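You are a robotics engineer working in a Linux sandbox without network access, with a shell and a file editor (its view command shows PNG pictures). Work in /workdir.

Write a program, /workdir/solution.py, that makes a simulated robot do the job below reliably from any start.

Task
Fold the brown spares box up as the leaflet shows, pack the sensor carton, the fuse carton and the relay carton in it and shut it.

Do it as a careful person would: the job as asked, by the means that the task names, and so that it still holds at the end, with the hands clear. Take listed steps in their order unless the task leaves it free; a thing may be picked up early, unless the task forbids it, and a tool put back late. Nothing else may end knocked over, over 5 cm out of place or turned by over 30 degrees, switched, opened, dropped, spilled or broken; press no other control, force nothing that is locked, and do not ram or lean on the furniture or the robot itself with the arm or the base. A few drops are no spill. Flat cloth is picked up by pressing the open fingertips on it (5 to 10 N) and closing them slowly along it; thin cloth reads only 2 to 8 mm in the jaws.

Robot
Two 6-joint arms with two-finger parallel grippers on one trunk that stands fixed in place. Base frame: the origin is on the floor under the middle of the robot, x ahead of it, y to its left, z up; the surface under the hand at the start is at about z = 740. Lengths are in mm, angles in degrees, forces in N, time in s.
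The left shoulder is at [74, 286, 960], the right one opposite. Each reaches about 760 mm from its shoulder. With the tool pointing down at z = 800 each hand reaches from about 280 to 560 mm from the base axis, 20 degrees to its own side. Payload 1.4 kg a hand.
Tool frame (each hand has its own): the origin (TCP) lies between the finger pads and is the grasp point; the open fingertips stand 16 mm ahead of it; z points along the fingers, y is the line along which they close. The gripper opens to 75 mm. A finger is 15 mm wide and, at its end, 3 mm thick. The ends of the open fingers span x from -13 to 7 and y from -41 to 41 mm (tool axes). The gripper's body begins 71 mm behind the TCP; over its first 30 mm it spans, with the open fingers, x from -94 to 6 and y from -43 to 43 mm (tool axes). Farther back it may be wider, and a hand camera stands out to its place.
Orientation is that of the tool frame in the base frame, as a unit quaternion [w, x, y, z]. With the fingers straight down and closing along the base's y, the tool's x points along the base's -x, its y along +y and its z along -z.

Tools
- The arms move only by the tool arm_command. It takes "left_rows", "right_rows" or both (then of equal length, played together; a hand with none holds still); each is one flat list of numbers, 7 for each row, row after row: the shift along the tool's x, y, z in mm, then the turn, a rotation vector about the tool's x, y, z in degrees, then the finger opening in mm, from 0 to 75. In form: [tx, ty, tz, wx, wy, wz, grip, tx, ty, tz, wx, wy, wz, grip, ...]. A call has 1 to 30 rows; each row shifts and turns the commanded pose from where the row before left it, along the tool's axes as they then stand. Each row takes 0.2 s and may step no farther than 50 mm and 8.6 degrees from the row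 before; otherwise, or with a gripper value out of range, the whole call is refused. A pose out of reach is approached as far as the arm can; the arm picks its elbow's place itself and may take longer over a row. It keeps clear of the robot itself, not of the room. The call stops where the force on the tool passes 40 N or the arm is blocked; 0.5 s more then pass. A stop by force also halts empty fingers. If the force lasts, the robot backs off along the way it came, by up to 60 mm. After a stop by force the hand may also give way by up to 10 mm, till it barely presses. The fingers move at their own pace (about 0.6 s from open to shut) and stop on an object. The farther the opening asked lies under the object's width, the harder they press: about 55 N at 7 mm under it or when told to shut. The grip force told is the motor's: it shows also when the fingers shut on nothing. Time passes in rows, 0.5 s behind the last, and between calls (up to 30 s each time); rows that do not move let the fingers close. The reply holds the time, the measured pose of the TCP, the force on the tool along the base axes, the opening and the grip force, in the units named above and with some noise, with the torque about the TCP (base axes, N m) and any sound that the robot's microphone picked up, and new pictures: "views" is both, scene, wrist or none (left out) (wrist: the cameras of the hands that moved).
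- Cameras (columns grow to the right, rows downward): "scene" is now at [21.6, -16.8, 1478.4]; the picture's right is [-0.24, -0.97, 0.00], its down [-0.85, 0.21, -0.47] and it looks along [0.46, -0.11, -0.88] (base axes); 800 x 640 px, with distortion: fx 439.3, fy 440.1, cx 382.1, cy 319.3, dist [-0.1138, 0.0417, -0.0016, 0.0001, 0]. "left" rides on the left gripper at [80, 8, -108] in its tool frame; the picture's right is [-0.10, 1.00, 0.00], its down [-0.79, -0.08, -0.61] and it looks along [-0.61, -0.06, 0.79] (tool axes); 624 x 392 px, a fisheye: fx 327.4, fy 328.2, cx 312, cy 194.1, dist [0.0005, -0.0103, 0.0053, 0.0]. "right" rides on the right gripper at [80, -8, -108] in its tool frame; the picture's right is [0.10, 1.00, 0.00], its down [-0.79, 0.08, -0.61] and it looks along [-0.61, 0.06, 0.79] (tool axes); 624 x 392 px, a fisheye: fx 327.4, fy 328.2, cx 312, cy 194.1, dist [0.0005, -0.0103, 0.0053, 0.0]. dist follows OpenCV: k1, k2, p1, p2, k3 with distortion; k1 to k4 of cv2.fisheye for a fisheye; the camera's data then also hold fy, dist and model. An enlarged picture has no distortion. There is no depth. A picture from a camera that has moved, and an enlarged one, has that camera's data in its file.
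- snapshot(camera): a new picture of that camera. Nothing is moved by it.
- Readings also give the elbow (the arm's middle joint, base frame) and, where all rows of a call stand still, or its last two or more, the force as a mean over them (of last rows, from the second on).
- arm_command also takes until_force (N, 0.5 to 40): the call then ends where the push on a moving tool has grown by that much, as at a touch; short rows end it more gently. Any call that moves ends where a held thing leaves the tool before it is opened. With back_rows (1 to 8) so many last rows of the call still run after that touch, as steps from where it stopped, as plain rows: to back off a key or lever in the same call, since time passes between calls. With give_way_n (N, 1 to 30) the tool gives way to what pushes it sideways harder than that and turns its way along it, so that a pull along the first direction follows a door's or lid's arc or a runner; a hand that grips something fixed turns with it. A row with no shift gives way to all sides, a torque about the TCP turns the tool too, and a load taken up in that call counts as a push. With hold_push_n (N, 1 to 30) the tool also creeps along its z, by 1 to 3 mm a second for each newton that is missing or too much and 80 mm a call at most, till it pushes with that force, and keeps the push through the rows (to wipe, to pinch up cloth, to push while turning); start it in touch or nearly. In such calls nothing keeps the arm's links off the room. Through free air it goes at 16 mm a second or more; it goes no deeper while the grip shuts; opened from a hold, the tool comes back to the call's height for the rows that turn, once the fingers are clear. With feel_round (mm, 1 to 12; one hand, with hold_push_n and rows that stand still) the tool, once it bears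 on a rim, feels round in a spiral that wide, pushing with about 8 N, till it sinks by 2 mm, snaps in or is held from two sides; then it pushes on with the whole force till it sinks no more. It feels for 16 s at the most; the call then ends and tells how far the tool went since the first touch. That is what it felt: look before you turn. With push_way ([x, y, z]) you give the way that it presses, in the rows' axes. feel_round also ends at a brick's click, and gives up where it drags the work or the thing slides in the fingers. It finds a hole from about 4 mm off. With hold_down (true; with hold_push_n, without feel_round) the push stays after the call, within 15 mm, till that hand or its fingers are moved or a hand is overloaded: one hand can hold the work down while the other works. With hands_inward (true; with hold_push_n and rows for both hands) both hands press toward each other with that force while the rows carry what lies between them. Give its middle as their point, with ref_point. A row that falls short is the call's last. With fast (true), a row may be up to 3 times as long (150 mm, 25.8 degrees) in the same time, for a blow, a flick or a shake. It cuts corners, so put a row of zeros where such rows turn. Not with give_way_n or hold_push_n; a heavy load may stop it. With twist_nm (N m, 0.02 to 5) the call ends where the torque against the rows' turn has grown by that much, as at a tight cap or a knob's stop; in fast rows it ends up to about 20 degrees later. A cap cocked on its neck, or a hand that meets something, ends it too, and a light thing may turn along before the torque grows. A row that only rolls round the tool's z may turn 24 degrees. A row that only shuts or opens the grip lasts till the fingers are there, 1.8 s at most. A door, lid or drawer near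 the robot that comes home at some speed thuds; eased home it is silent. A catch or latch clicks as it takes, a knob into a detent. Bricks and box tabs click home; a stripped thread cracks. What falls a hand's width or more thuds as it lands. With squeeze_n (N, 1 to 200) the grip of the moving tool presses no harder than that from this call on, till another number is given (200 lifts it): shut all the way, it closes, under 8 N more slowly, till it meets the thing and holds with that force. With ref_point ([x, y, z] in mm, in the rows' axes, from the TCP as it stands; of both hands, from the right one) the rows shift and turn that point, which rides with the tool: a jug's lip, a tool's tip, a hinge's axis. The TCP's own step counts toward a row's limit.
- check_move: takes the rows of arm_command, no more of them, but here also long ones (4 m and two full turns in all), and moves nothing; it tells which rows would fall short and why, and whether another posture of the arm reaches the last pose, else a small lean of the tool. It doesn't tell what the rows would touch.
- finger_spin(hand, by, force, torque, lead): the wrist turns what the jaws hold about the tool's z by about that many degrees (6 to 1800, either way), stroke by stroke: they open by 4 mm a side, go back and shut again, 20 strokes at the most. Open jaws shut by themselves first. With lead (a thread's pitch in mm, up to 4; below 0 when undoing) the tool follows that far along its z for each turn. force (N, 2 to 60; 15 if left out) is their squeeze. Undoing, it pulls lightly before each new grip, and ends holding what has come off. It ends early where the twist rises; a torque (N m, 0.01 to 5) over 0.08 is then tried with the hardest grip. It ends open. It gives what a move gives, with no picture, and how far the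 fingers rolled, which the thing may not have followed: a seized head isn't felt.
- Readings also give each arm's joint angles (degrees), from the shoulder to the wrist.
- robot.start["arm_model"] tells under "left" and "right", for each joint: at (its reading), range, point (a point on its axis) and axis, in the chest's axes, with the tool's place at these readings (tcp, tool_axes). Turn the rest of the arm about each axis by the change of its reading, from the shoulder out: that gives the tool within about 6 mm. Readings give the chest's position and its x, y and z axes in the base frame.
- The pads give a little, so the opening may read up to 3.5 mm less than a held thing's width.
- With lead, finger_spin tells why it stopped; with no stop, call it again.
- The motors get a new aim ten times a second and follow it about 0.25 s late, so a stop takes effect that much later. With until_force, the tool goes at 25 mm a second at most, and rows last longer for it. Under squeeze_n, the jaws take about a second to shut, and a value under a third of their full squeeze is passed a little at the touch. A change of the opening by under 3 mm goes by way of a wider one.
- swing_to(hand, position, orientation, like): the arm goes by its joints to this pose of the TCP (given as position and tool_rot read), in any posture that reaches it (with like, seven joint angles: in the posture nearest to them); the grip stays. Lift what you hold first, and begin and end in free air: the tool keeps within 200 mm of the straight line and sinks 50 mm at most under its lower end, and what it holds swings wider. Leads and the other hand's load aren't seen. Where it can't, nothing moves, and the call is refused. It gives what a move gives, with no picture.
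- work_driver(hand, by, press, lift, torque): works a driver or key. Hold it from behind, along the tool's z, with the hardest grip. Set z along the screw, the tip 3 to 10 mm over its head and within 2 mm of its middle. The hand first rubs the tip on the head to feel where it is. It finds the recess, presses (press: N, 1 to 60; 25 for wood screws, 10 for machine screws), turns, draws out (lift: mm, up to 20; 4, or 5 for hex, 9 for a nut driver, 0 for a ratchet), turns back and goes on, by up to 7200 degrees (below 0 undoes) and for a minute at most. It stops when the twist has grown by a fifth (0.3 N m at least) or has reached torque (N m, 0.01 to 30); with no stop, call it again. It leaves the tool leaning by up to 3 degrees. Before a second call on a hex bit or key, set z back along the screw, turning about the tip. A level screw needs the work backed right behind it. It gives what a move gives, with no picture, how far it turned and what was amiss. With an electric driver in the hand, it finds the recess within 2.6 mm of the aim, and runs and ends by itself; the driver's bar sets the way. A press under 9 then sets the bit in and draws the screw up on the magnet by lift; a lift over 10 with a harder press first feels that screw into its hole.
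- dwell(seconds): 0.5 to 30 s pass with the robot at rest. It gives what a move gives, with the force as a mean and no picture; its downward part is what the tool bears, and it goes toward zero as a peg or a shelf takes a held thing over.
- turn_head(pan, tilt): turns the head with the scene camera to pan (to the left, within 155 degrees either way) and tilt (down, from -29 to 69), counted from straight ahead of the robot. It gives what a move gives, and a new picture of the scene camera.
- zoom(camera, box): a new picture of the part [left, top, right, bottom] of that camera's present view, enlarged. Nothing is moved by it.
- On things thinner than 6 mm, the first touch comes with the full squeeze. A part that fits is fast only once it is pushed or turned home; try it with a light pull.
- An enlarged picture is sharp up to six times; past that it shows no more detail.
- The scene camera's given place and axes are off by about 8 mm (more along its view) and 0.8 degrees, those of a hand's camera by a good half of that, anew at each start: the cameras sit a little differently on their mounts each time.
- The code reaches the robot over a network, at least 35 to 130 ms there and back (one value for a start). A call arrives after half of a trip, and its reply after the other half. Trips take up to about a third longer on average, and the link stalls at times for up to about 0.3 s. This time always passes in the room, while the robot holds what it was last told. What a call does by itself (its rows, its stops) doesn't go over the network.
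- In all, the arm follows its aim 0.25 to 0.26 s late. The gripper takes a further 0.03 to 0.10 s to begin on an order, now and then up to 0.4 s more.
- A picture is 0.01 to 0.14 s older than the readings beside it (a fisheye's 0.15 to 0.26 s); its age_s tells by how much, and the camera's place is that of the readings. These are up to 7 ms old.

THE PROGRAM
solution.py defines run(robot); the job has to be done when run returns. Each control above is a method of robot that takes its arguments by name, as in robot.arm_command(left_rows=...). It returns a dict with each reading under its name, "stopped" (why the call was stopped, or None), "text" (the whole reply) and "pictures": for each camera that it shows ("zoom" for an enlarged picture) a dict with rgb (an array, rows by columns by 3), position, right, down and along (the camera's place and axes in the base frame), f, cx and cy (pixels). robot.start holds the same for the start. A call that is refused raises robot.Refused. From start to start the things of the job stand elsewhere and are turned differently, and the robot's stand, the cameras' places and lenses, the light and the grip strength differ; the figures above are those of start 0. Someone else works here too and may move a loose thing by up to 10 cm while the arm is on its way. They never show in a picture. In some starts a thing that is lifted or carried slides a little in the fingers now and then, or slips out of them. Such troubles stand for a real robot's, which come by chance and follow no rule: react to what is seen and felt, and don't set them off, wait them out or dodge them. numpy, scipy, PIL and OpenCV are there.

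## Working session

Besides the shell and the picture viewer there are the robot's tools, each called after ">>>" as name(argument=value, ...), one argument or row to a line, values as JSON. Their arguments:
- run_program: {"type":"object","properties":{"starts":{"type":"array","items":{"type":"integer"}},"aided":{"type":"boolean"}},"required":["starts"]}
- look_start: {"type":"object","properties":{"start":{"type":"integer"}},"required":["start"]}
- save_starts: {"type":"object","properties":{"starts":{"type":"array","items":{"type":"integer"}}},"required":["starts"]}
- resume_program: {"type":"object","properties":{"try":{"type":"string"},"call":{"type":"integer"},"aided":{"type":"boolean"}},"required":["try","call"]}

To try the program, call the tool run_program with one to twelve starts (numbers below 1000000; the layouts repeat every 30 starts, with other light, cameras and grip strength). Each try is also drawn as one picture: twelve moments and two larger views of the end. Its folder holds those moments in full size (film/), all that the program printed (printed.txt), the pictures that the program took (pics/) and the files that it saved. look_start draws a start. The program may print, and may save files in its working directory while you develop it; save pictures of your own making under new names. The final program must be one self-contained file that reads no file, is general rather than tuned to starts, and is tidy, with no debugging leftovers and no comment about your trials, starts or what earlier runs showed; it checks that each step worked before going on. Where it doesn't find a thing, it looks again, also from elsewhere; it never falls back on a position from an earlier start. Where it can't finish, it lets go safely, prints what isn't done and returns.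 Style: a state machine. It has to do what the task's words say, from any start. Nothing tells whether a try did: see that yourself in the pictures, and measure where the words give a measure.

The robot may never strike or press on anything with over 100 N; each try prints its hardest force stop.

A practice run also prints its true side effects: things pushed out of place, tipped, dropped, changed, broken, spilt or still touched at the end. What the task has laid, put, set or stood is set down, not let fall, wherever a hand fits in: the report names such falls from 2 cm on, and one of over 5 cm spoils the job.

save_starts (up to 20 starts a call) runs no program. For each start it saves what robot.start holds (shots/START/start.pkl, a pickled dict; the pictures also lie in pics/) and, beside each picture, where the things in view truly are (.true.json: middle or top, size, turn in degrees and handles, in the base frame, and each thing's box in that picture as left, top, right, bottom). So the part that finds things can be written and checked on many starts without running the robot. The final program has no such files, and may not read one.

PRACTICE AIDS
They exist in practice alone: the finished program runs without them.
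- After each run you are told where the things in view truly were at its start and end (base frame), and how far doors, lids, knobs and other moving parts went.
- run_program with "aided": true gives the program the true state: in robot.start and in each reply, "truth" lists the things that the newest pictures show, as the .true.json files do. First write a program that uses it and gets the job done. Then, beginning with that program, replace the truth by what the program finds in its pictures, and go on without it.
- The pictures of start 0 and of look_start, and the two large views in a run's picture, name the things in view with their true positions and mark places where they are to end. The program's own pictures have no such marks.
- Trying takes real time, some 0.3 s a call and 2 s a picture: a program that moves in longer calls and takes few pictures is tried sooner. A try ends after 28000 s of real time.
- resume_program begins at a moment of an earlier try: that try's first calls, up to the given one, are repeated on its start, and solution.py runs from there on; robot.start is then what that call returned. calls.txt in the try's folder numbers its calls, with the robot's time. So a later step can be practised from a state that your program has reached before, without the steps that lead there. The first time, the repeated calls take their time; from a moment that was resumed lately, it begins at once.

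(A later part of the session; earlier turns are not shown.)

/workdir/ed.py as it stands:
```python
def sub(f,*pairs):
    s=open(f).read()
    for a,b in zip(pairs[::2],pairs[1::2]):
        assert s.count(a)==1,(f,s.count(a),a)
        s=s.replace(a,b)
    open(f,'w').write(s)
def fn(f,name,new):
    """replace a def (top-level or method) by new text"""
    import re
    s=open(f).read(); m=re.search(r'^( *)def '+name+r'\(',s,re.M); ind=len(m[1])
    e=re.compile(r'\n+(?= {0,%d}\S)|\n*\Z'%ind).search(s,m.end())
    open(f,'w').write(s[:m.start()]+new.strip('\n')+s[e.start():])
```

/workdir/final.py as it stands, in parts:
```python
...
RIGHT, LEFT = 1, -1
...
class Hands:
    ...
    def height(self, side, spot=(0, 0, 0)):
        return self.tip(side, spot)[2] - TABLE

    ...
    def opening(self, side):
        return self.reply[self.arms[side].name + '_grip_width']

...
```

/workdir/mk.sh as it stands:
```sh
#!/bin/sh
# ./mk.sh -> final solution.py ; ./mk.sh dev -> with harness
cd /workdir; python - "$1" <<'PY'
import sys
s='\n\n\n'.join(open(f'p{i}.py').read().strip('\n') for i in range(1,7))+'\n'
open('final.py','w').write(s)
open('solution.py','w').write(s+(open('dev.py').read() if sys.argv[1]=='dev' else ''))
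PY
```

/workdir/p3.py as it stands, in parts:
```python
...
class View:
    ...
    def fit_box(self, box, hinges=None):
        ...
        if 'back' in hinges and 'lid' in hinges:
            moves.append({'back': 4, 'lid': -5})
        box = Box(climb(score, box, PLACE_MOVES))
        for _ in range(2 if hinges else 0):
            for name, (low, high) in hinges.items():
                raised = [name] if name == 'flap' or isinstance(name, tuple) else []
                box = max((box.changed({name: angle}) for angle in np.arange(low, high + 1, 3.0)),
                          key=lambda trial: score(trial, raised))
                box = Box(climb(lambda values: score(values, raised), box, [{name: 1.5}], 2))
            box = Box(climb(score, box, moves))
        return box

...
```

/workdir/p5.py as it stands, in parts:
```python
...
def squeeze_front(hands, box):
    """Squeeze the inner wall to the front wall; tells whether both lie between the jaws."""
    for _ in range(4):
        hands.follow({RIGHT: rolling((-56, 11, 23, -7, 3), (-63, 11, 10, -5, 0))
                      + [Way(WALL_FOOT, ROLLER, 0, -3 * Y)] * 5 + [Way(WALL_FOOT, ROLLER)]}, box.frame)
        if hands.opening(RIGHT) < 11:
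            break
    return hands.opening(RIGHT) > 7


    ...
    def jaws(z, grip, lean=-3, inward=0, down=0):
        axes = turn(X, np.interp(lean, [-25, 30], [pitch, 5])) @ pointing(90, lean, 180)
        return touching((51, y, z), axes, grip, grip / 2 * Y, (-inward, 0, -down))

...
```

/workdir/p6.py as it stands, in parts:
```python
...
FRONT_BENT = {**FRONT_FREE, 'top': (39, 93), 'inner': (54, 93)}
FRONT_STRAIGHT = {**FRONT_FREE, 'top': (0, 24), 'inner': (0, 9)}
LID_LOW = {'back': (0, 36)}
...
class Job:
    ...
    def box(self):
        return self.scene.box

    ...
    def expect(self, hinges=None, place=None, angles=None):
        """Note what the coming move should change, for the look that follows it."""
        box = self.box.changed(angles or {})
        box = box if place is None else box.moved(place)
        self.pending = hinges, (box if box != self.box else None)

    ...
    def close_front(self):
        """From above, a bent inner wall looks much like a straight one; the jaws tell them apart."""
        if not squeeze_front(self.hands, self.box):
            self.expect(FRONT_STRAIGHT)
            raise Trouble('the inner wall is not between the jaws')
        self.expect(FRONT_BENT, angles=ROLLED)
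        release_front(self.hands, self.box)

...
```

>>> resume_program(
  try="127_start215",
  call=130,
  aided=true,
)

```text
start 215: the program ran to its end; ended at 627 s after 75 calls; force stops 1, the hardest at 40 N; side effects: none; picture: runs/136_start215/film.png
truly, at the start (base frame, mm): brown spares box middle [416.0, -90.0, 741.0], turned -98.0 degrees; sensor carton middle [332.0, 180.0, 752.0], turned -178.0 degrees; brown spares box inside top [417.0, -90.0, 743.0], turned -98.0 degrees; fuse carton middle [456.0, -465.0, 750.0], turned -34.0 degrees; relay carton middle [484.0, -305.0, 753.0], turned 138.0 degrees; brown spares box left front ear middle [341.0, 42.0, 741.0], turned to 0.0 degrees (shut 90.0, open 0.0); brown spares box right front ear middle [309.0, -197.0, 741.0], turned to 0.0 degrees (shut 90.0, open 0.0); brown spares box right side middle [399.0, -209.0, 741.0], turned to 0.0 degrees (shut 90.0, open 0.0); brown spares box inner wall middle [282.0, -72.0, 741.0], turned to 0.0 degrees (shut 90.0, open 0.0); brown spares box wall top middle [304.0, -75.0, 741.0], turned to -0.0 degrees (shut 90.0, open 0.0); brown spares box front wall middle [326.0, -78.0, 741.0], turned to -0.0 degrees (shut 90.0, open 0.0); brown spares box left side middle [432.0, 30.0, 741.0], turned to 0.0 degrees (shut 90.0, open 0.0); brown spares box right back ear middle [489.0, -221.0, 741.0], turned to 0.0 degrees (shut 90.0, open 0.0); brown spares box right lid wing middle [578.0, -224.0, 741.0], turned to 0.0 degrees (shut 90.0, open 0.0); brown spares box left back ear middle [521.0, 17.0, 741.0], turned to 0.0 degrees (shut 90.0, open 0.0); brown spares box back wall middle [506.0, -102.0, 741.0], turned to -0.0 degrees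 (shut 90.0, open 0.0)
truly, at the end (base frame, mm): brown spares box middle [422.0, 21.0, 742.0], turned -91.0 degrees; sensor carton middle [351.0, 331.0, 752.0], turned -91.0 degrees; brown spares box inside top [424.0, 21.0, 743.0], turned -91.0 degrees; fuse carton middle [456.0, -465.0, 750.0], turned -34.0 degrees; relay carton middle [352.0, -349.0, 753.0], turned 91.0 degrees; brown spares box left side middle [424.0, 122.0, 761.0], turned to 90.2 degrees (shut 90.0, open 0.0); brown spares box right side middle [420.0, -85.0, 760.0], turned to 77.1 degrees (shut 90.0, open 0.0); brown spares box left front ear middle [354.0, 101.0, 760.0], turned to 86.4 degrees (shut 90.0, open 0.0); brown spares box right front ear middle [342.0, -62.0, 765.0], turned to 66.2 degrees (shut 90.0, open 0.0); brown spares box right back ear middle [490.0, -65.0, 765.0], turned to 85.4 degrees (shut 90.0, open 0.0); brown spares box left back ear middle [493.0, 99.0, 760.0], turned to 87.9 degrees (shut 90.0, open 0.0); brown spares box front wall middle [332.0, 23.0, 746.0], turned to 12.9 degrees (shut 90.0, open 0.0); brown spares box inner wall middle [294.0, 24.0, 766.0], turned to 21.0 degrees (shut 90.0, open 0.0); brown spares box wall top middle [310.0, 24.0, 751.0], turned to 10.4 degrees (shut 90.0, open 0.0); brown spares box right lid wing middle [598.0, -94.0, 742.0], turned to 1.0 degrees (shut 90.0, open 0.0); brown spares box back wall middle [513.0, 19.0, 742.0], turned to -0.0 degrees (shut 90.0, open 0.0)
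truly, parts that move: brown spares box left front ear turns from 90 (shut) to 0 (open) degrees: 0 at the start, 0 to 89.1 on the way, 86.4 at the end; brown spares box right front ear turns from 90 (shut) to 0 (open) degrees: 0 at the start, 0 to 89.5 on the way, 66.2 at the end; brown spares box right side turns from 90 (shut) to 0 (open) degrees: 0 at the start, 0 to 92.4 on the way, 77.1 at the end; brown spares box inner wall turns from 90 (shut) to 0 (open) degrees: 0 at the start, -12.3 to 105.6 on the way, 21 at the end; brown spares box wall top turns from 90 (shut) to 0 (open) degrees: -0 at the start, -5.3 to 85.1 on the way, 10.4 at the end; brown spares box front wall turns from 90 (shut) to 0 (open) degrees: -0 at the start, -0.1 to 89.5 on the way, 12.9 at the end; brown spares box left side turns from 90 (shut) to 0 (open) degrees: 0 at the start, 0 to 92.4 on the way, 90.2 at the end; brown spares box right back ear turns from 90 (shut) to 0 (open) degrees: 0 at the start, 0 to 85.8 on the way, 85.4 at the end
Trouble while raising the front wall and rolling it over the ears: the inner wall is not between the jaws
Trouble while raising the front wall and rolling it over the ears: the inner wall is not between the jaws
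Trouble while raising the front wall and rolling it over the ears: the inner wall is not between the jaws
Not done: raising the front wall and rolling it over the ears; locking the tabs; creasing the back wall; folding the lid's wings; folding the lid's flap; raising the back wall and the lid; packing the cartons; shutting the lid
ROLL_FRONT t627 {'clear': 2, 'crease by edge': 2, 'roll': 6, '(trouble, <State.ROLL_FRONT: raising the front wall and rolling it over the ears>)': 3}
```

```bash
cd /workdir; awk '/sprung/,0' runs/136_start215/log.txt | sed -E 's/ [sfr]\[[0-9]+, [^]]*\]//g; s/ +/ /g; s/ l\[-3[0-9][^g]*g0\/4[0-9]//; s/ F\[[^]]*\]//g; s/ tilt0//; s/arm_ //' | grep -v zoom | cut -c1-160
```

```text
sprung 52.25 40.5 54.0
== ROLL_FRONT roll 0 t429 ck118
 .119 t436 r[ 36 -156 16] e[ 1 10 -2] g0/44 
 .120 t442 r[ 32 -61 70] e[-3 12 5] g0/44 box[397 -10 -1]
 .121 t447 r[ 41 -64 33] e[ 6 -1 -11] g48/0 RFE=87 WT=57 IW=80 FW=22
 .122 t450 r[ 54 -94 6] e[ 19 -27 -9] g27/21 RS=85 RFE=70 WT=70 IW=45 box[396 -10 -2]
 .123 t452 r[ 53 -96 7] e[ 18 -28 -3] g26/25 IW=40
 .124 t454 r[ 53 -90 23] e[ 18 -22 12] g8/52 RS=73 RFE=74 WT=44 IW=4 FW=52 box[397 -10 -2]
 .125 t456 WT=41 IW=2 FW=56 box[399 -11 -3]
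 .126 t459 l[-72 -75 27] e[ -4 9 -14] g0/44 RFE=77 IW=-11 FW=58 box[399 -10 -3]
 .127 t461 l[-67 -73 77] e[ 1 11 1] g0/45 WT=39 IW=-3 box[399 -10 -2]
 .128 t463 l[-68 -74 30] e[ 0 21 -11] g0/44 IW=-12 FW=60 box[399 -8 -2]
 .129 t465 l[-67 -80 76] e[ 1 15 0] g0/45 RFE=79 WT=36 box[399 -7 -1]
 .130 t467 l[-68 -77 28] e[ 0 28 -13] g0/45 RS=75 box[399 -2 1]
 .131 t469 l[-69 -81 77] e[-1 24 1] g0/44 FW=63 box[400 -1 0]
 .132 t472 l[-64 -90 45] e[ 4 -16 4] g0/44 !stopped in row 10 (left hand): the force on the tool passed its limit at 40 N (the readings are from after the stop)
 .133 t473 l[-65 -90 43] e[ 3 -17 2] g0/44 
 .134 t476 r[ 31 -83 95] e[-4 4 4] g26/0 l[-91 -89 11] e[-23 -15 -30] g0/44 WT=44 IW=20 FW=15 box[415 5 3]
 .135 t478 l[-69 -65 90] e[-1 9 -1] g0/45 
 .136 t481 r[205 -13 115] e[0 1 4] g26/0 l[-193 -26 113] e[-1 -1 2] g0/44 
 .137 swin t482 
 .138 swin t483 
 look True 0.90 [420. 1. 3.] [ 5. -4. 0.] FW=16/16 WT=87/44 IW=54/20
== ROLL_FRONT roll 1 t483 ck135
 .140 t491 r[ 45 -99 18] e[ 9 -8 -2] g75/0 
 .141 t498 r[ 41 -53 45] e[5 1 4] g42/21 RFE=85 WT=7 IW=81 FW=75 LFE=89 box[419 3 5]
 .142 t501 r[ 39 -58 33] e[ 4 9 19] g40/56 RS=77 IW=102 FW=78
 .143 t505 r[ 43 -78 35] e[ 9 -9 -6] g48/0 WT=23 IW=50 FW=43
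 .144 t508 r[ 53 -92 5] e[ 18 -25 -9] g28/13 RFE=68 WT=59 FW=15 LFE=87 box[418 3 5]
 .145 t510 r[ 51 -93 6] e[ 17 -26 -4] g24/12 RFE=66 WT=72 IW=39
 .146 t513 r[ 52 -91 20] e[ 17 -23 9] g7/53 RFE=70 WT=58 IW=5 FW=38 box[419 3 5]
 .147 t514 
 .148 t518 l[-69 -99 40] e[ -1 -13 -1] g0/44 WT=79 IW=17 FW=3 BW=-2 box[424 3 6] tilt3
 .149 t521 r[ 31 -90 90] e[-4 0 -1] g26/0 l[ -93 -124 2] e[-25 -38 -39] g0/44 WT=0 IW=5 box[429 25 8] tilt2
 .150 t522 l[-63 -78 94] e[5 8 3] g0/44 WT=19 IW=23 FW=16 BW=-0 box[430 24 8]
 .151 t526 r[188 -41 110] e[ 1 -1 0] g26/0 l[-210 -16 111] e[1 2 1] g0/45 
 look True 0.91 [435. 20. 8.] [ 5. -4. 0.] FW=-25/16 WT=78/19 IW=57/23
== ROLL_FRONT ('carry', <State.ROLL_FRONT: 'raising the front wall and rolling it over the ears'>) 0 t526 ck150
 .153 t530 r[ 301 -146 198] e[-1 3 -2] g0/44 
 .154 t534 l[-98 -15 17] e[ 3 0 -1] g2/58 LS=90 box[431 21 8]
 .155 t536 l[-83 -30 88] e[5 4 0] g30/0 box[404 4 1]
 .156 t538 r[208 -86 109] e[ 0 -5 -1] g0/44 l[-186 -23 109] e[-3 3 -1] g30/0 
 look True 0.90 [407. 1. 0.] [ 3. -3. -0.] BW=1/0
== ROLL_FRONT roll 2 t538 ck155
 .158 t545 r[ 28 -73 22] e[-8 16 29] g74/0 WT=-2 IW=2 FW=0 box[424 18 0]
 .159 t552 r[31 3 82] e[-4 57 41] g69/0 WT=14 IW=21 FW=14
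 .160 t554 r[33 -8 75] e[-2 46 34] g40/0 
 .161 t558 r[ 44 -69 3] e[ 9 -2 -11] g26/0 FW=-0
 .162 t559 r[ 43 -71 3] e[ 9 -3 -7] g22/0 RFE=67
 .163 t562 r[ 42 -77 5] e[ 7 -9 -6] g3/59 RFE=50 box[423 17 0]
!! TROUBLE <run_path>.Trouble: the inner wall is not between the jaws
 .164 t565 r[ 42 -66 111] e[-5 3 1] g20/0 l[-49 14 113] e[4 5 3] g20/0 RFE=66 FW=13 box[422 18 -1]
== ROLL_FRONT ('trouble', <State.ROLL_FRONT: 'raising the front wall and rolling it over the ears'>) 0 t565 ck155
 .165 t569 r[197 -24 109] e[ 1 -2 -1] g20/0 l[-199 -20 109] e[ 0 -2 -1] g20/0 
 look True 0.90 [426. 14. -1.] [ 4. -4. 0.] FW=-12/13 WT=39/14 IW=32/21
== ROLL_FRONT roll 3 t569 ck164
 .167 t576 r[ 40 -93 20] e[ 4 -2 19] g75/0 WT=-5 IW=4 FW=0 box[423 19 -1]
 .168 t583 r[34 -6 78] e[-1 48 36] g52/0 WT=11 IW=21 FW=13 box[423 18 -1]
 .169 t584 r[ 35 -12 75] e[-1 42 33] g40/0 
 .170 t588 r[ 44 -65 4] e[ 9 2 -11] g26/0 FW=-0
 .171 t590 r[ 43 -67 4] e[ 8 0 -7] g23/0 
 .172 t592 r[ 42 -76 5] e[ 7 -8 -6] g0/43 
!! TROUBLE <run_path>.Trouble: the inner wall is not between the jaws
 .173 t595 r[ 45 -67 110] e[-3 2 0] g20/0 l[-51 13 112] e[3 4 2] g20/0 FW=13 box[422 20 -1]
== ROLL_FRONT ('trouble', <State.ROLL_FRONT: 'raising the front wall and rolling it over the ears'>) 1 t595 ck164
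 .174 t598 r[202 -35 108] e[ 2 -2 -2] g20/0 l[-194 -40 108] e[ 0 -1 -2] g20/0 
 look True 0.90 [425. 16. -1.] [ 3. -4. -0.] FW=-12/13 WT=39/12 IW=32/21
== ROLL_FRONT roll 4 t598 ck173
 .176 t606 r[ 40 -92 20] e[ 4 -1 19] g75/0 WT=-5 IW=5 FW=1 box[423 20 -1]
 .177 t612 r[35 -7 75] e[ 0 47 34] g52/0 WT=10 IW=21 FW=13
 .178 t613 r[ 34 -12 73] e[-1 42 32] g40/0 
 .179 t617 r[ 44 -67 4] e[ 9 0 -11] g25/0 FW=-0
 .180 t618 r[ 43 -68 4] e[ 9 0 -7] g23/0 
 .181 t621 r[ 42 -77 5] e[ 7 -9 -6] g0/44 
!! TROUBLE <run_path>.Trouble: the inner wall is not between the jaws
 .182 t624 r[ 43 -65 110] e[-4 5 0] g20/0 l[-49 12 112] e[4 3 2] g20/0 FW=13 box[422 21 -1]
== ROLL_FRONT ('trouble', <State.ROLL_FRONT: 'raising the front wall and rolling it over the ears'>) 2 t624 ck173
 .183 t627 r[204 -31 110] e[ 1 -1 0] g20/0 l[-193 -42 109] e[ 0 -2 -1] g20/0 
 look True 0.90 [426. 18. -2.] [ 4. -4. -0.] FW=-13/13 WT=38/10 IW=31/21
== ROLL_FRONT roll 5 t627 ck182
```

```bash
cd /workdir && for f in runs/09[3-9]*/log.txt runs/1[012]*/log.txt; do awk '/== ROLL_FRONT roll/,/== CREASE_BACK/' $f | grep -oE "r\[ *[0-9]+ +-[0-9]+ +[0-9]+\] e[^g]* g(8|9|10)/[4-9][0-9]" | sed -E 's/r\[ *[0-9]+ +-[0-9]+ +([0-9]+)\].*/\1/' ; done | sort -n | uniq -c | tr '\n' ';'; cat > /tmp/e.py <<'E'
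from ed import *
sub('p5.py',"    return hands.opening(RIGHT) > 7\n","    return hands.opening(RIGHT) > 7 and hands.height(RIGHT) < 16\n",
"tells whether both lie between the jaws.","tells whether the jaws have both by their foot.")
sub('p6.py',"            self.expect(FRONT_STRAIGHT)\n","            self.box.update(top=15, inner=12)\n            self.expect(FRONT_STRAIGHT)\n",
"'top': (0, 24), 'inner': (0, 9)}","'top': (0, 24), 'inner': (0, 15)}")
sub('p3.py',"""box, [{name: 1.5}], 2))
""","""box, [{name: 1.5}], 2))
                box[name] = np.clip(box[name], low, high)
""")
E
PYTHONPATH=. python /tmp/e.py && ./mk.sh dev && awk 'length>120' p?.py; grep -n "expect(\|\.look(" p?.py | cut -c1-150
```

```text
      4 3;     11 4;     33 5;     18 6;     10 7;      1 8;p6.py:63:    def expect(self, hinges=None, place=None, angles=None):
p6.py:80:        self.expect({'back': (0, 96)}, goal)
p6.py:109:        self.expect()
p6.py:111:            self.expect(place=slide_blank(self.hands, self.scene, goal))
p6.py:117:        self.scene.look()
p6.py:127:        self.expect()
p6.py:147:                self.expect(side_hinges(side), angles={
p6.py:156:                self.expect(side_hinges(side), angles={('ear', side, end): 80 for end in ends})
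p6.py:165:        self.expect({'front': (0, 45), **side_hinges(RIGHT), **side_hinges(LEFT)}, goal, {'front': 24})
p6.py:172:            self.expect({('side', side): (60, 111) for side in SIDES})
p6.py:177:        self.expect(FRONT_FREE, angles=ROLLED)
p6.py:186:            self.expect(FRONT_STRAIGHT)
p6.py:188:        self.expect(FRONT_BENT, angles=ROLLED)
p6.py:197:        self.expect(FRONT_BENT, angles=ROLLED)
p6.py:211:                self.expect({ear: (0, 120), **LID_LOW})
p6.py:216:        self.expect(LID_LOW, goal, {'back': 14})
p6.py:226:            self.expect({wing: (0, 129), **LID_LOW}, angles={wing: 80})
p6.py:240:        self.expect({'flap': (0, 111), **LID_LOW}, angles={'flap': 55})
p6.py:250:        self.expect(LID_FREE, angles={'back': 46, 'lid': 10})
p6.py:262:        self.expect()
p6.py:283:            self.expect(LID_FREE, angles={'back': 87, 'lid': 93})
p6.py:287:        self.expect({**LID_FREE, 'flap': (10, 90)}, angles={'back': 87, 'lid': 86, 'flap': 88})
p6.py:296:                self.scene.look(*self.pending)
```

>>> resume_program(
  try="127_start215",
  call=130,
  aided=true,
)

```text
start 215: the program ran to its end; ended at 601 s after 62 calls; force stops 0; side effects: none; picture: runs/137_start215/film.png
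truly, at the start (base frame, mm): brown spares box middle [416.0, -90.0, 741.0], turned -98.0 degrees; sensor carton middle [332.0, 180.0, 752.0], turned -178.0 degrees; brown spares box inside top [417.0, -90.0, 743.0], turned -98.0 degrees; fuse carton middle [456.0, -465.0, 750.0], turned -34.0 degrees; relay carton middle [484.0, -305.0, 753.0], turned 138.0 degrees; brown spares box left front ear middle [341.0, 42.0, 741.0], turned to 0.0 degrees (shut 90.0, open 0.0); brown spares box right front ear middle [309.0, -197.0, 741.0], turned to 0.0 degrees (shut 90.0, open 0.0); brown spares box right side middle [399.0, -209.0, 741.0], turned to 0.0 degrees (shut 90.0, open 0.0); brown spares box inner wall middle [282.0, -72.0, 741.0], turned to 0.0 degrees (shut 90.0, open 0.0); brown spares box wall top middle [304.0, -75.0, 741.0], turned to -0.0 degrees (shut 90.0, open 0.0); brown spares box front wall middle [326.0, -78.0, 741.0], turned to -0.0 degrees (shut 90.0, open 0.0); brown spares box left side middle [432.0, 30.0, 741.0], turned to 0.0 degrees (shut 90.0, open 0.0); brown spares box right back ear middle [489.0, -221.0, 741.0], turned to 0.0 degrees (shut 90.0, open 0.0); brown spares box right lid wing middle [578.0, -224.0, 741.0], turned to 0.0 degrees (shut 90.0, open 0.0); brown spares box left back ear middle [521.0, 17.0, 741.0], turned to 0.0 degrees (shut 90.0, open 0.0); brown spares box back wall middle [506.0, -102.0, 741.0], turned to -0.0 degrees (shut 90.0, open 0.0)
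truly, at the end (base frame, mm): brown spares box middle [400.0, 0.0, 741.0], turned -91.0 degrees; sensor carton middle [351.0, 331.0, 752.0], turned -91.0 degrees; brown spares box inside top [402.0, 0.0, 743.0], turned -91.0 degrees; fuse carton middle [456.0, -465.0, 750.0], turned -34.0 degrees; relay carton middle [352.0, -349.0, 753.0], turned 91.0 degrees; brown spares box right side middle [399.0, -106.0, 760.0], turned to 77.9 degrees (shut 90.0, open 0.0); brown spares box left side middle [402.0, 101.0, 761.0], turned to 89.6 degrees (shut 90.0, open 0.0); brown spares box right front ear middle [328.0, -82.0, 765.0], turned to 83.7 degrees (shut 90.0, open 0.0); brown spares box left front ear middle [332.0, 79.0, 761.0], turned to 86.4 degrees (shut 90.0, open 0.0); brown spares box right back ear middle [469.0, -85.0, 764.0], turned to 85.4 degrees (shut 90.0, open 0.0); brown spares box left back ear middle [470.0, 79.0, 760.0], turned to 88.0 degrees (shut 90.0, open 0.0); brown spares box inner wall middle [285.0, 1.0, 774.0], turned to 34.8 degrees (shut 90.0, open 0.0); brown spares box front wall middle [310.0, 1.0, 746.0], turned to 13.5 degrees (shut 90.0, open 0.0); brown spares box wall top middle [289.0, 1.0, 753.0], turned to 33.9 degrees (shut 90.0, open 0.0); brown spares box right lid wing middle [577.0, -114.0, 742.0], turned to 1.0 degrees (shut 90.0, open 0.0); brown spares box left lid wing middle [581.0, 108.0, 742.0], turned to 1.1 degrees (shut 90.0, open 0.0)
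truly, parts that move: brown spares box left front ear turns from 90 (shut) to 0 (open) degrees: 0 at the start, 0 to 86.7 on the way, 86.4 at the end; brown spares box right front ear turns from 90 (shut) to 0 (open) degrees: 0 at the start, 0 to 89.5 on the way, 83.7 at the end; brown spares box right side turns from 90 (shut) to 0 (open) degrees: 0 at the start, 0 to 92.3 on the way, 77.9 at the end; brown spares box inner wall turns from 90 (shut) to 0 (open) degrees: 0 at the start, 0 to 105.6 on the way, 34.8 at the end; brown spares box wall top turns from 90 (shut) to 0 (open) degrees: -0 at the start, -0 to 72.8 on the way, 33.9 at the end; brown spares box front wall turns from 90 (shut) to 0 (open) degrees: -0 at the start, -0 to 89.5 on the way, 13.5 at the end; brown spares box left side turns from 90 (shut) to 0 (open) degrees: 0 at the start, 0 to 92.4 on the way, 89.6 at the end; brown spares box right back ear turns from 90 (shut) to 0 (open) degrees: 0 at the start, 0 to 85.8 on the way, 85.4 at the end
Trouble while raising the front wall and rolling it over the ears: the inner wall is not between the jaws
Trouble while raising the front wall and rolling it over the ears: the inner wall is not between the jaws
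Trouble while raising the front wall and rolling it over the ears: the inner wall is not between the jaws
Trouble while raising the front wall and rolling it over the ears: the inner wall is not between the jaws
Trouble while raising the front wall and rolling it over the ears: the inner wall is not between the jaws
Not done: raising the front wall and rolling it over the ears; locking the tabs; creasing the back wall; folding the lid's wings; folding the lid's flap; raising the back wall and the lid; packing the cartons; shutting the lid
ROLL_FRONT t601 {'clear': 2, 'crease by edge': 2, 'roll': 6, '(trouble, <State.ROLL_FRONT: raising the front wall and rolling it over the ears>)': 5}
```

```bash
cd /workdir; awk '/sprung/,0' runs/137_start215/log.txt | sed -E 's/ [sfr]\[[0-9]+, [^]]*\]//g; s/ +/ /g; s/ l\[-3[0-9][^g]*g0\/4[0-9]//; s/ [Fe]\[[^]]*\]//g; s/ tilt0//; s/arm_ //; s/<State[^>]*>//' | grep -v "zoom\|swin" | cut -c1-120 | head -60
```

```text
sprung 52.25 57.0 87.0
== ROLL_FRONT roll 0 t429 ck118
 .119 t436 r[ 36 -155 16] g0/44 
 .120 t442 r[ 32 -61 70] g0/44 box[397 -10 -1]
 .121 t447 r[ 42 -67 28] g48/0 RFE=87 WT=59 IW=84 FW=16
 .122 t450 r[ 54 -94 9] g40/0 !stopped in row 14 (right hand): the held thing left the tool; the commanded pose is now t
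 .123 t452 r[ 54 -96 7] g30/2 WT=52 FW=19 box[397 -10 -2]
 .124 t454 r[ 53 -96 7] g24/17 RFE=67 WT=72 IW=39
 .125 t456 r[ 53 -95 19] g10/52 RS=76 WT=60 IW=8 FW=37
!! TROUBLE <run_path>.Trouble: the inner wall is not between the jaws
 .126 t459 r[ 43 -67 110] g20/0 l[-52 12 107] g20/0 WT=40 IW=30 FW=31 BW=2 L=2 box[412 -10 1] tilt5
== ROLL_FRONT ('trouble', ) 0 t460 ck118
 .129 t464 r[207 -14 114] g20/0 l[-192 -28 113] g20/0 
 look True 0.91 [416. -15. 1.] [ 5. -4. -0.] FW=41/30 WT=14/40 IW=8/30
== ROLL_FRONT roll 1 t464 ck128
 .131 t471 r[ 38 -167 18] g0/44 
 .132 t477 r[ 32 -60 71] g0/45 RFE=69 WT=44 IW=42
 .133 t482 r[ 55 -77 20] g48/0 WT=36 IW=36 FW=16
 .134 t485 r[ 55 -88 2] g26/1 WT=32 IW=32 FW=-0
 .135 t486 r[ 53 -89 3] g24/1 
 .136 t489 r[ 47 -76 5] g2/58 RFE=86 FW=11 box[408 -12 -2]
!! TROUBLE <run_path>.Trouble: the inner wall is not between the jaws
 .137 t492 r[ 45 -66 110] g20/0 l[-51 11 112] g20/0 RFE=84 FW=14 BW=0 box[407 -10 -2]
== ROLL_FRONT ('trouble', ) 1 t492 ck128
 .138 t495 r[195 -29 110] g20/0 l[-200 -23 109] g20/0 
 look True 0.91 [412. -14. -2.] [ 5. -4. 0.] FW=32/14 WT=14/32 IW=12/32
== ROLL_FRONT roll 2 t495 ck137
 .140 t502 r[ 36 -165 18] g0/45 
 .141 t508 r[ 33 -62 70] g0/44 WT=44 IW=43 FW=25
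 .142 t513 r[ 56 -76 20] g48/0 WT=38 IW=38 FW=14
 .143 t516 r[ 57 -92 2] g26/0 RFE=71 WT=32 IW=34 FW=0
 .144 t518 r[ 55 -92 3] g23/0 
 .145 t521 r[ 48 -76 5] g2/58 RFE=86 FW=11 box[402 -12 -5]
!! TROUBLE <run_path>.Trouble: the inner wall is not between the jaws
 .146 t524 r[ 42 -66 112] g20/0 l[-49 12 112] g20/0 RFE=84 FW=13 box[401 -10 -6]
== ROLL_FRONT ('trouble', ) 2 t524 ck137
 .147 t527 r[208 -16 110] g20/0 l[-192 -28 109] g20/0 
 look True 0.91 [406. -13. -6.] [ 5. -3. 0.] FW=31/13 WT=16/32 IW=12/34
== ROLL_FRONT roll 3 t527 ck146
 .149 t534 r[ 34 -160 18] g0/44 
 .150 t540 r[ 32 -63 70] g0/45 WT=44 IW=43 FW=24
 .151 t545 r[ 57 -75 21] g48/0 WT=39 IW=38 FW=14
 .152 t548 r[ 58 -92 2] g26/0 RFE=70 WT=32 IW=34 FW=0
 .153 t550 r[ 57 -92 3] g23/0 
 .154 t553 r[ 49 -77 5] g2/59 RFE=87 FW=13 box[396 -12 -9]
!! TROUBLE <run_path>.Trouble: the inner wall is not between the jaws
 .155 t556 r[ 45 -67 111] g20/0 l[-52 10 113] g20/0 RFE=84 box[396 -10 -9]
== ROLL_FRONT ('trouble', ) 3 t556 ck146
 .156 t559 r[221 2 110] g20/0 l[-180 -39 108] g20/0 
 look True 0.92 [400. -14. -9.] [ 4. -4. 0.] FW=32/13 WT=15/32 IW=13/34
== ROLL_FRONT roll 4 t559 ck155
 .158 t566 r[ 34 -155 18] g0/45 
 .159 t572 r[ 31 -63 70] g0/45 WT=44 IW=43 FW=24
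 .160 t576 r[ 58 -73 20] g48/0 WT=40 IW=39 FW=15
 .161 t580 r[ 59 -88 2] g27/3 RFE=76 WT=34 IW=35 FW=-0 box[395 -10 -9]
 .162 t582 r[ 57 -88 3] g23/1 
 .163 t584 r[ 48 -78 5] g2/58 RFE=86 FW=12 box[390 -11 -13]
!! TROUBLE <run_path>.Trouble: the inner wall is not between the jaws
 .164 t587 r[ 43 -65 111] g20/0 l[-52 13 111] g20/0 RFE=84 box[390 -8 -13]
== ROLL_FRONT ('trouble', ) 4 t587 ck155
```

```bash
cd /workdir && grep -n "FRONT_STRAIGHT\|FRONT_BENT\|FRONT_FREE\|ROLLED" p*.py && cat p6.py
```

```text
p5.py:7:ROLLED = {'front': 90, 'top': 90, 'inner': 90,
p6.py:25:FRONT_FREE = dict.fromkeys(('front', 'top', 'inner'), (0, 93))
p6.py:26:FRONT_BENT = {**FRONT_FREE, 'top': (39, 93), 'inner': (54, 93)}
p6.py:27:FRONT_STRAIGHT = {**FRONT_FREE, 'top': (0, 24), 'inner': (0, 15)}
p6.py:177:        self.expect(FRONT_FREE, angles=ROLLED)
p6.py:186:            self.expect(FRONT_STRAIGHT)
p6.py:188:        self.expect(FRONT_BENT, angles=ROLLED)
p6.py:193:            self.box.update(ROLLED)
p6.py:197:        self.expect(FRONT_BENT, angles=ROLLED)
# -------------------------------------------------------- the state machine

class State(Enum):
    SURVEY = 'finding the blank and the cartons'
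    CLEAR = 'making room for the work'
    PLACE = 'laying the blank in front of the robot'
    CALIBRATE = 'measuring the hands against the blank'
    CREASE_SIDES = 'creasing the sides'
    RAISE_SIDES = 'raising the sides'
    FOLD_EARS = 'folding the ears in'
    CREASE_FRONT = 'creasing the front wall'
    ROLL_FRONT = 'raising the front wall and rolling it over the ears'
    LOCK_FRONT = 'locking the tabs'
    CREASE_BACK = 'creasing the back wall'
    FOLD_WINGS = "folding the lid's wings"
    FOLD_FLAP = "folding the lid's flap"
    RAISE_BACK = 'raising the back wall and the lid'
    PACK = 'packing the cartons'
    SHUT = 'shutting the lid'
    DONE = 'done'


FLAP_SPOT, SHUTTING_SPOT = np.array([390, 110, -91]), np.array([390, -20, -90])
EDGE_GRIPS = ((70, 8, 15), (70, 8, 15), (0, 12, 17), (0, 12, 17), (70, 6, 17), (70, 10, 13))
FRONT_FREE = dict.fromkeys(('front', 'top', 'inner'), (0, 93))
FRONT_BENT = {**FRONT_FREE, 'top': (39, 93), 'inner': (54, 93)}
FRONT_STRAIGHT = {**FRONT_FREE, 'top': (0, 24), 'inner': (0, 15)}
LID_LOW = {'back': (0, 36)}
LID_FREE = {'back': (0, 96), 'lid': (-6, 99)}


def side_hinges(side):
    return {('side', side): (0, 111), **{('ear', side, end): (-81, 120) for end in (BACK, FRONT)}}


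class GiveUp(Exception):
    """A step has failed too often."""


class Job:
    """Each state's method returns the next state. It returns None after it has
    acted, so that the same state tests the result."""

    def __init__(self, robot):
        self.hands = Hands(robot)
        self.scene = Scene(robot, self.hands)
        self.state, self.tries = State.SURVEY, Counter()
        self.creased, self.set_down = set(), set()
        self.lid_pressed = False
        self.pending = None

    @property
    def box(self):
        return self.scene.box

    def attempt(self, action, limit):
        """Count a try at an action; returns how many went before."""
        self.tries[action] += 1
        if self.tries[action] > limit:
            raise GiveUp
        return self.tries[action] - 1

    def expect(self, hinges=None, place=None, angles=None):
        """Note what the coming move should change, for the look that follows it."""
        box = self.box.changed(angles or {})
        box = box if place is None else box.moved(place)
        self.pending = hinges, (box if box != self.box else None)

    def is_at(self, place, distance, angle):
        offset = self.box.place - place
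        return np.hypot(*offset[:2]) < distance and abs(wrap(offset[2])) < angle

    def is_packed(self, name):
        """A carton that has slipped on its way is taken up again, as long as that may still succeed."""
        return (name in self.set_down or self.tries['pack', name] > 5) and self.scene.is_in_slot(name)

    def carry(self, move, goal):
        """Set the box elsewhere, with the hand that is not needed out of its way."""
        self.attempt(('carry', self.state), 9)
        self.expect({'back': (0, 96)}, goal)
        idle = RIGHT if move is carry_by_side else LEFT
        self.hands.player(ROBOT_FRAME, idle)([Way((300, 330, 200), pointing(90, 20, 180))])
        move(self.hands, self.box, goal)

    def survey(self):
        self.scene.survey(self.attempt('survey', 3))
        return State.CLEAR

    def clear(self):
        scene = self.scene
        if self.tries['clear']:
            scene.stand_back()
            view = scene.wide_view()
            scene.box = view.search_box(self.box)
            scene.find_cartons(CARTONS, view)
        names = [name for name, carton in scene.cartons.items() if in_the_way(scene, carton_solid(carton))]
        if not names:
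            return State.PLACE
        self.attempt('clear', 12)
        name = min(names, key=lambda name: scene.cartons[name][0])
        move_carton(self.hands, scene, name, parking_place(scene, name), LIFTED)
        return None

    def place(self):
        goal, slack = self.scene.folding_spot, 1 + self.tries['slide'] / 10
        if self.tries['slide'] and self.is_at(goal, 16 * slack, 5 * slack):
            return State.CALIBRATE
        self.attempt('slide', 10)
        self.expect()
        if not self.is_at(goal, 16, 5):
            self.expect(place=slide_blank(self.hands, self.scene, goal))
        return None

    def calibrate(self):
        before = self.box.place
        replies = view_blank(self.hands, self.box, self.attempt('calibrate', 4))
        self.scene.look()
        if not self.is_at(before, 4, 2):
            return State.PLACE
        return State.CREASE_SIDES if self.scene.calibrate(replies) == len(replies) else None

    def crease_sides(self):
        if len(self.creased) == 2:
            return State.RAISE_SIDES
        if not self.creased and not self.is_at(self.scene.folding_spot, 40, 14):
            return State.PLACE
        self.expect()
        if self.creased:
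            self.attempt('crease from below', 4)
            side, = self.creased
            raised = crease_from_below(self.hands, self.scene, side)
        else:
            attempt = self.attempt('crease by edge', 10)
            side = RIGHT if attempt % 2 else LEFT
            raised = crease_by_edge(self.hands, self.scene, side, *EDGE_GRIPS[attempt % len(EDGE_GRIPS)])
        if raised:
            self.creased.add(-side)
            self.box['side', -side] = 10
        else:
            self.creased.clear()
        return None

    def raise_sides(self):
        for side in SIDES:
            if self.box['side', side] < 78:
                self.attempt(('side', side), 4)
                self.expect(side_hinges(side), angles={
                    ('side', side): 90, ('ear', side, BACK): -35, ('ear', side, FRONT): -35})
                return raise_side(self.hands, self.box, side)
        return State.FOLD_EARS

    def fold_ears(self):
        for side in SIDES:
            ends = [end for end in (BACK, FRONT) if self.box['ear', side, end] < 68]
            if ends:
                self.expect(side_hinges(side), angles={('ear', side, end): 80 for end in ends})
                return fold_ears(self.hands, self.box, side, ends, self.attempt(('ears', side), 4))
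        return State.CREASE_FRONT

    def crease_front(self):
        if self.box['front'] > 15:
            return State.ROLL_FRONT
        self.attempt('crease front', 3)
        goal = self.scene.folding_spot
        self.expect({'front': (0, 45), **side_hinges(RIGHT), **side_hinges(LEFT)}, goal, {'front': 24})
        return crease_wall(self.hands, self.box, FRONT, 60, goal)

    def roll_front(self):
        if self.hands.clicks >= 2 or self.box['front'] > 80:
            return State.LOCK_FRONT
        if min(self.box['side', side] for side in SIDES) < 86 - self.tries['square']:
            self.expect({('side', side): (60, 111) for side in SIDES})
            return square_sides(self.hands, self.box, self.attempt('square', 6))
        if not self.is_at(self.scene.folding_spot + [12, 0, 0], 28, 12):
            return self.carry(carry_by_side, self.scene.folding_spot + [4, 0, 0])
        self.attempt('roll', 5)
        self.expect(FRONT_FREE, angles=ROLLED)
        self.hands.clicks = 0
        roll_front(self.hands, self.box)
        return self.close_front()

    def close_front(self):
        """From above, a bent inner wall looks much like a straight one; the jaws tell them apart."""
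        if not squeeze_front(self.hands, self.box):
            self.box.update(top=15, inner=12)
            self.expect(FRONT_STRAIGHT)
            raise Trouble('the inner wall is not between the jaws')
        self.expect(FRONT_BENT, angles=ROLLED)
        release_front(self.hands, self.box)

    def lock_front(self):
        if self.hands.clicks >= 2:
            self.box.update(ROLLED)
            return State.CREASE_BACK
        if self.box['front'] < 80:
            return State.ROLL_FRONT
        self.expect(FRONT_BENT, angles=ROLLED)
        attempt = self.attempt('seat', 8)
        if attempt % 2:
            straddle_front(self.hands, self.box)
            return self.close_front()
        return seat_tabs(self.hands, self.box, (0, 40, -40)[attempt % 3])

    def crease_back(self):
        spot = np.array([max(345, self.scene.front + 80), self.scene.folding_spot[1], 0])
        if self.box['x'] > spot[0] + 25:
            return self.carry(carry_by_side, spot)
        for side in SIDES:
            ear = ('ear', side, BACK)
            if self.box[ear] < 85 - self.tries[ear]:
                self.expect({ear: (0, 120), **LID_LOW})
                return fold_ears(self.hands, self.box, side, [BACK], self.attempt(ear, 4))
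        if self.box['back'] > 8:
            return State.FOLD_WINGS
        goal = self.scene.wing_spot
        self.expect(LID_LOW, goal, {'back': 14})
        return crease_wall(self.hands, self.box, BACK, 38 + 4 * self.attempt('crease back', 4), goal)

    def fold_wings(self):
        for side in SIDES:
            wing = ('wing', side)
            if self.box[wing] > 86 - self.tries['overfold', side]:
                continue
            if not self.is_at(self.scene.wing_spot, 40, 12):
                return self.carry(carry_by_side, self.scene.wing_spot)
            self.expect({wing: (0, 129), **LID_LOW}, angles={wing: 80})
            play = self.hands.player(self.box.frame, side)
            if self.box[wing] > 36:
                return overfold_tab(self.hands, play, 188, 24, 24, 4 + 4 * self.attempt(('overfold', side), 4))
            self.attempt(wing, 4)
            return bend_lid_tab(play, 188, 10, 24, 1.0)
        return State.FOLD_FLAP

    def fold_flap(self):
        if not self.is_at(FLAP_SPOT, 35, 10):
            return self.carry(carry_by_side, FLAP_SPOT)
        angle = self.box['flap']
        if angle > 59 or self.tries['overfold flap'] == 3:
            return State.RAISE_BACK
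        self.expect({'flap': (0, 111), **LID_LOW}, angles={'flap': 55})
        play = self.hands.player(sideways(self.box, LID_HINGE + LID_LENGTH - LID_HALF_WIDTH))
        if angle > 36:
            return overfold_tab(self.hands, play, -15, 5, 44 - 3 * self.attempt('overfold flap', 3), 3)
        return bend_lid_tab(play, -15, 62, 5, 1.3 + 0.1 * self.attempt('flap', 4))

    def raise_back(self):
        if self.box['back'] + self.box['lid'] > 40:
            return State.PACK
        self.attempt('raise lid', 3)
        self.expect(LID_FREE, angles={'back': 46, 'lid': 10})
        return raise_lid(self.hands, self.box)

    def pack(self):
        names = [name for name in SLOTS if not self.is_packed(name)]
        if not names:
            return State.SHUT
        name, goal = names[0], np.array([385, self.scene.folding_spot[1], 0])
        if not self.is_at(goal, 300, 60):
            return self.carry(carry_by_side, goal)
        self.scene.find_cartons([name])
        self.attempt(('pack', name), 9)
        self.expect()
        if -10 < self.scene.gap_to_box(name) < 50:
            side = LEFT if self.scene.cartons[name][1] > self.box['y'] else RIGHT
            return drag_carton(self.hands, self.scene, name, side)
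        if not self.is_at(goal, 45, 15):
            return self.carry(carry_by_front, goal)
        slot = apply(self.box.frame, (SLOTS[name], 0, 0))
        self.set_down.discard(name)
        if move_carton(self.hands, self.scene, name, (*slot[:2], self.box['yaw']), OVER_WALL):
            self.set_down.add(name)
        return None

    def shut(self):
        angle = self.box['back'] + self.box['lid']
        if self.lid_pressed and angle > 174:
            return State.DONE
        self.lid_pressed = False
        if not self.is_at(SHUTTING_SPOT, *((100, 25) if angle > 163 else (35, 10))):
            return self.carry(carry_by_front, SHUTTING_SPOT)
        if angle > 163:
            self.attempt('press lid', 5)
            self.expect(LID_FREE, angles={'back': 87, 'lid': 93})
            self.lid_pressed = press_lid_home(self.hands, self.box)
            return self.hands.wait(4)
        attempt, flap = self.attempt('shut', 9), self.box['flap']
        self.expect({**LID_FREE, 'flap': (10, 90)}, angles={'back': 87, 'lid': 86, 'flap': 88})
        lower_lid(self.hands, self.box)
        self.box.update(back=55, lid=45)
        return steer_flap(self.hands, self.box, PINCHING if attempt % 2 and flap < 60 else tucking(flap))

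    def step(self):
        """Look at what the last move has done, then let the present state act."""
        try:
            if self.pending:
                self.scene.look(*self.pending)
                self.pending = None
            self.state = getattr(self, self.state.name.lower())() or self.state
        except (Trouble, self.hands.robot.Refused) as trouble:
            print(f'Trouble while {self.state.value}: {trouble}')
            self.recover()
            self.attempt(('trouble', self.state), 8)

    def recover(self):
        for _ in range(3):
            try:
                return self.hands.let_go()
            except Trouble as trouble:
                print(f'Trouble while letting go: {trouble}')
        raise GiveUp

    def run(self):
        try:
            while self.state is not State.DONE:
                self.step()
            print('The box is folded, packed and shut.')
        except GiveUp:
            states = list(State)
            print('Not done:', '; '.join(state.value for state in states[states.index(self.state):-1]))


def run(robot):
    Job(robot).run()
```

```bash
cd /workdir && grep -n "^def " p5.py && sed -n '/^def roll_front/,/^def seat_tabs/p' p5.py && sed -n '/^def seat_tabs/,/^def /p' p5.py && cat sync2.py && cat cfg.json && sed -n '/def look/,/def /p' p4.py
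```

```text
11:def press(point, axes, force, top):
17:def lift_off(point, axes, top):
21:def pinch(point, axes, shut=0):
27:def unpinch(point, axes, shut=0, top=70):
32:def through(keys, steps):
39:def plan_slide(scene, goal):
62:def slide_blank(hands, scene, goal):
85:def view_blank(hands, box, attempt):
95:def crease_by_edge(hands, scene, side, grip, lean, force):
120:def crease_from_below(hands, scene, side):
139:def raise_side(hands, box, side):
162:def fold_ears(hands, box, side, ends, attempt):
186:def crease_wall(hands, box, end, angle, goal):
204:def square_sides(hands, box, attempt):
218:def rolling(*keys):
224:def raise_front(hands, box):
263:def roll_front(hands, box):
276:def squeeze_front(hands, box):
286:def release_front(hands, box):
302:def seat_tabs(hands, box, x):
312:def straddle_front(hands, box):
319:def bend_lid_tab(play, y, hold_x, pitch, strength):
342:def overfold_tab(hands, play, y, pitch, last, seconds):
361:def carry_by_side(hands, box, goal):
368:def carry_by_front(hands, box, goal):
375:def sideways(box, shift=0):
380:def lid_point(angle, along, outside, back=None):
388:def raise_lid(hands, box):
406:def lower_lid(hands, box):
425:def on_lid(angle, along, grip, lean, inward, down, above=0):
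431:def tucking(flap):
445:def steer_flap(hands, box, keys):
460:def press_lid_home(hands, box):
def roll_front(hands, box):
    """Roll the inner wall down over the ears, lifting again where it jams on them."""
    play = hands.player(box.frame)
    descent, down = raise_front(hands, box), (-54, 15, 26, -5, 14)
    for _ in range(3):
        play(rolling(*descent, down), [Way(ROLL_HOLD, ROLL_HOLDER, 0, -push * Z) for push in (19, 15)])
        if hands.height(RIGHT) < 20:
            return play(rolling(down, (-56, 11, 23, -7, 3)))
        descent = (-45, 42, 48, -2, 9), *OVER_EARS
        play(rolling(down, (-60, 24, 14, -3, 6), (-56, 38, 30, -1, 2), descent[0]))
    raise Trouble('the inner wall is caught on the ears')


def squeeze_front(hands, box):
    """Squeeze the inner wall to the front wall; tells whether the jaws have both by their foot."""
    for _ in range(4):
        hands.follow({RIGHT: rolling((-56, 11, 23, -7, 3), (-63, 11, 10, -5, 0))
                      + [Way(WALL_FOOT, ROLLER, 0, -3 * Y)] * 5 + [Way(WALL_FOOT, ROLLER)]}, box.frame)
        if hands.opening(RIGHT) < 11:
            break
    return hands.opening(RIGHT) > 7 and hands.height(RIGHT) < 16


def release_front(hands, box):
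    """Let the squeezed walls go once the other hand presses on their top, so that the tabs snap in."""
    play = hands.player(box.frame)
    play(helper=lift_off(ROLL_HOLD, ROLL_HOLDER, 70))
    dragged = apply(np.linalg.inv(box.frame), hands.tip(RIGHT))[1] - WALL_FOOT[1]
    for aside in (0, -11, -21, 10):
        top = np.array([-68, -70 + 0.7 * dragged + aside, WALL_TOP])
        play(helper=press(top, ROLL_HOLDER, 22, 35))
        if hands.height(LEFT) > WALL_TOP - 9:
            break
        play(helper=lift_off(top, ROLL_HOLDER, 35))
    wall = WALL_FOOT + dragged * Y
    play([Way(wall, ROLLER, grip) for grip in (0, 9, 14, 20, 26, 26, 26)] + [Way(wall + 80 * Z, ROLLER, 26)])
    play(helper=lift_off(top, ROLL_HOLDER, 50))


def seat_tabs(hands, box, x):
def seat_tabs(hands, box, x):
    """Press on top of the front wall until its tabs snap into the floor."""
    axes = pointing(90, 10, 180)
    for y in (-66, -63):
        point = np.array([x, y, WALL_TOP])
        hands.follow({RIGHT: press(point, axes, 25, 40) + [STILL] * 6 + lift_off(point, axes, 40)}, box.frame)
        if hands.clicks >= 2:
            return


def straddle_front(hands, box):
job.hands.reply=robot.start
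for a in job.hands.arms.values():
    a.way=a.way._replace(grip=robot.start[a.name+'_grip_width']); a.restart(robot.start)
job.hands.astray.update(SIDES); job.hands.resume_aims()
job.state=State.LOCK_FRONT; job.hands.clicks=0; job.expect(FRONT_BENT, angles=ROLLED)
job.scene.look(*job.pending); job.pending=None
pl=job.hands.player(job.box.frame); pl(pinch(WALL_FOOT,ROLLER)[:1],press(ROLL_HOLD,ROLL_HOLDER,22,70)); pl(pinch(WALL_FOOT,ROLLER)+[STILL]*4+unpinch(WALL_FOOT,ROLLER,6,85)); job.hands.let_go()
job.expect(FRONT_BENT,angles=ROLLED); job.scene.look(*job.pending); job.pending=None
_log('sprung',job.box['front'],job.box['top'],job.box['inner'])
job.box.update(top=2,inner=10); job.state=State.ROLL_FRONT
{"stop":["CREASE_BACK"],"tmax":640,"resume":"/workdir/runs/128_start215/ck_109.pkl","watch":{},"ck":0,"patch":"exec(open(\"/workdir/sync2.py\").read())"}
    def look(self, hinges=None, expected=None):
        """Measure the box's place and the given hinges. It is either as
        expected, or as it was, or else it is searched for."""
        guesses = [expected, self.box] if expected else [self.box]
        self.stand_by(guesses[0])
        self.hands.resume_aims()
        if self.measure(guesses, hinges):
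            return
        self.stand_back()
        view = self.wide_view()
        if not self.measure([view.search_box(guess) for guess in guesses], hinges):
            raise Trouble('the box does not look as it should')

    def measure(self, guesses, hinges):
```

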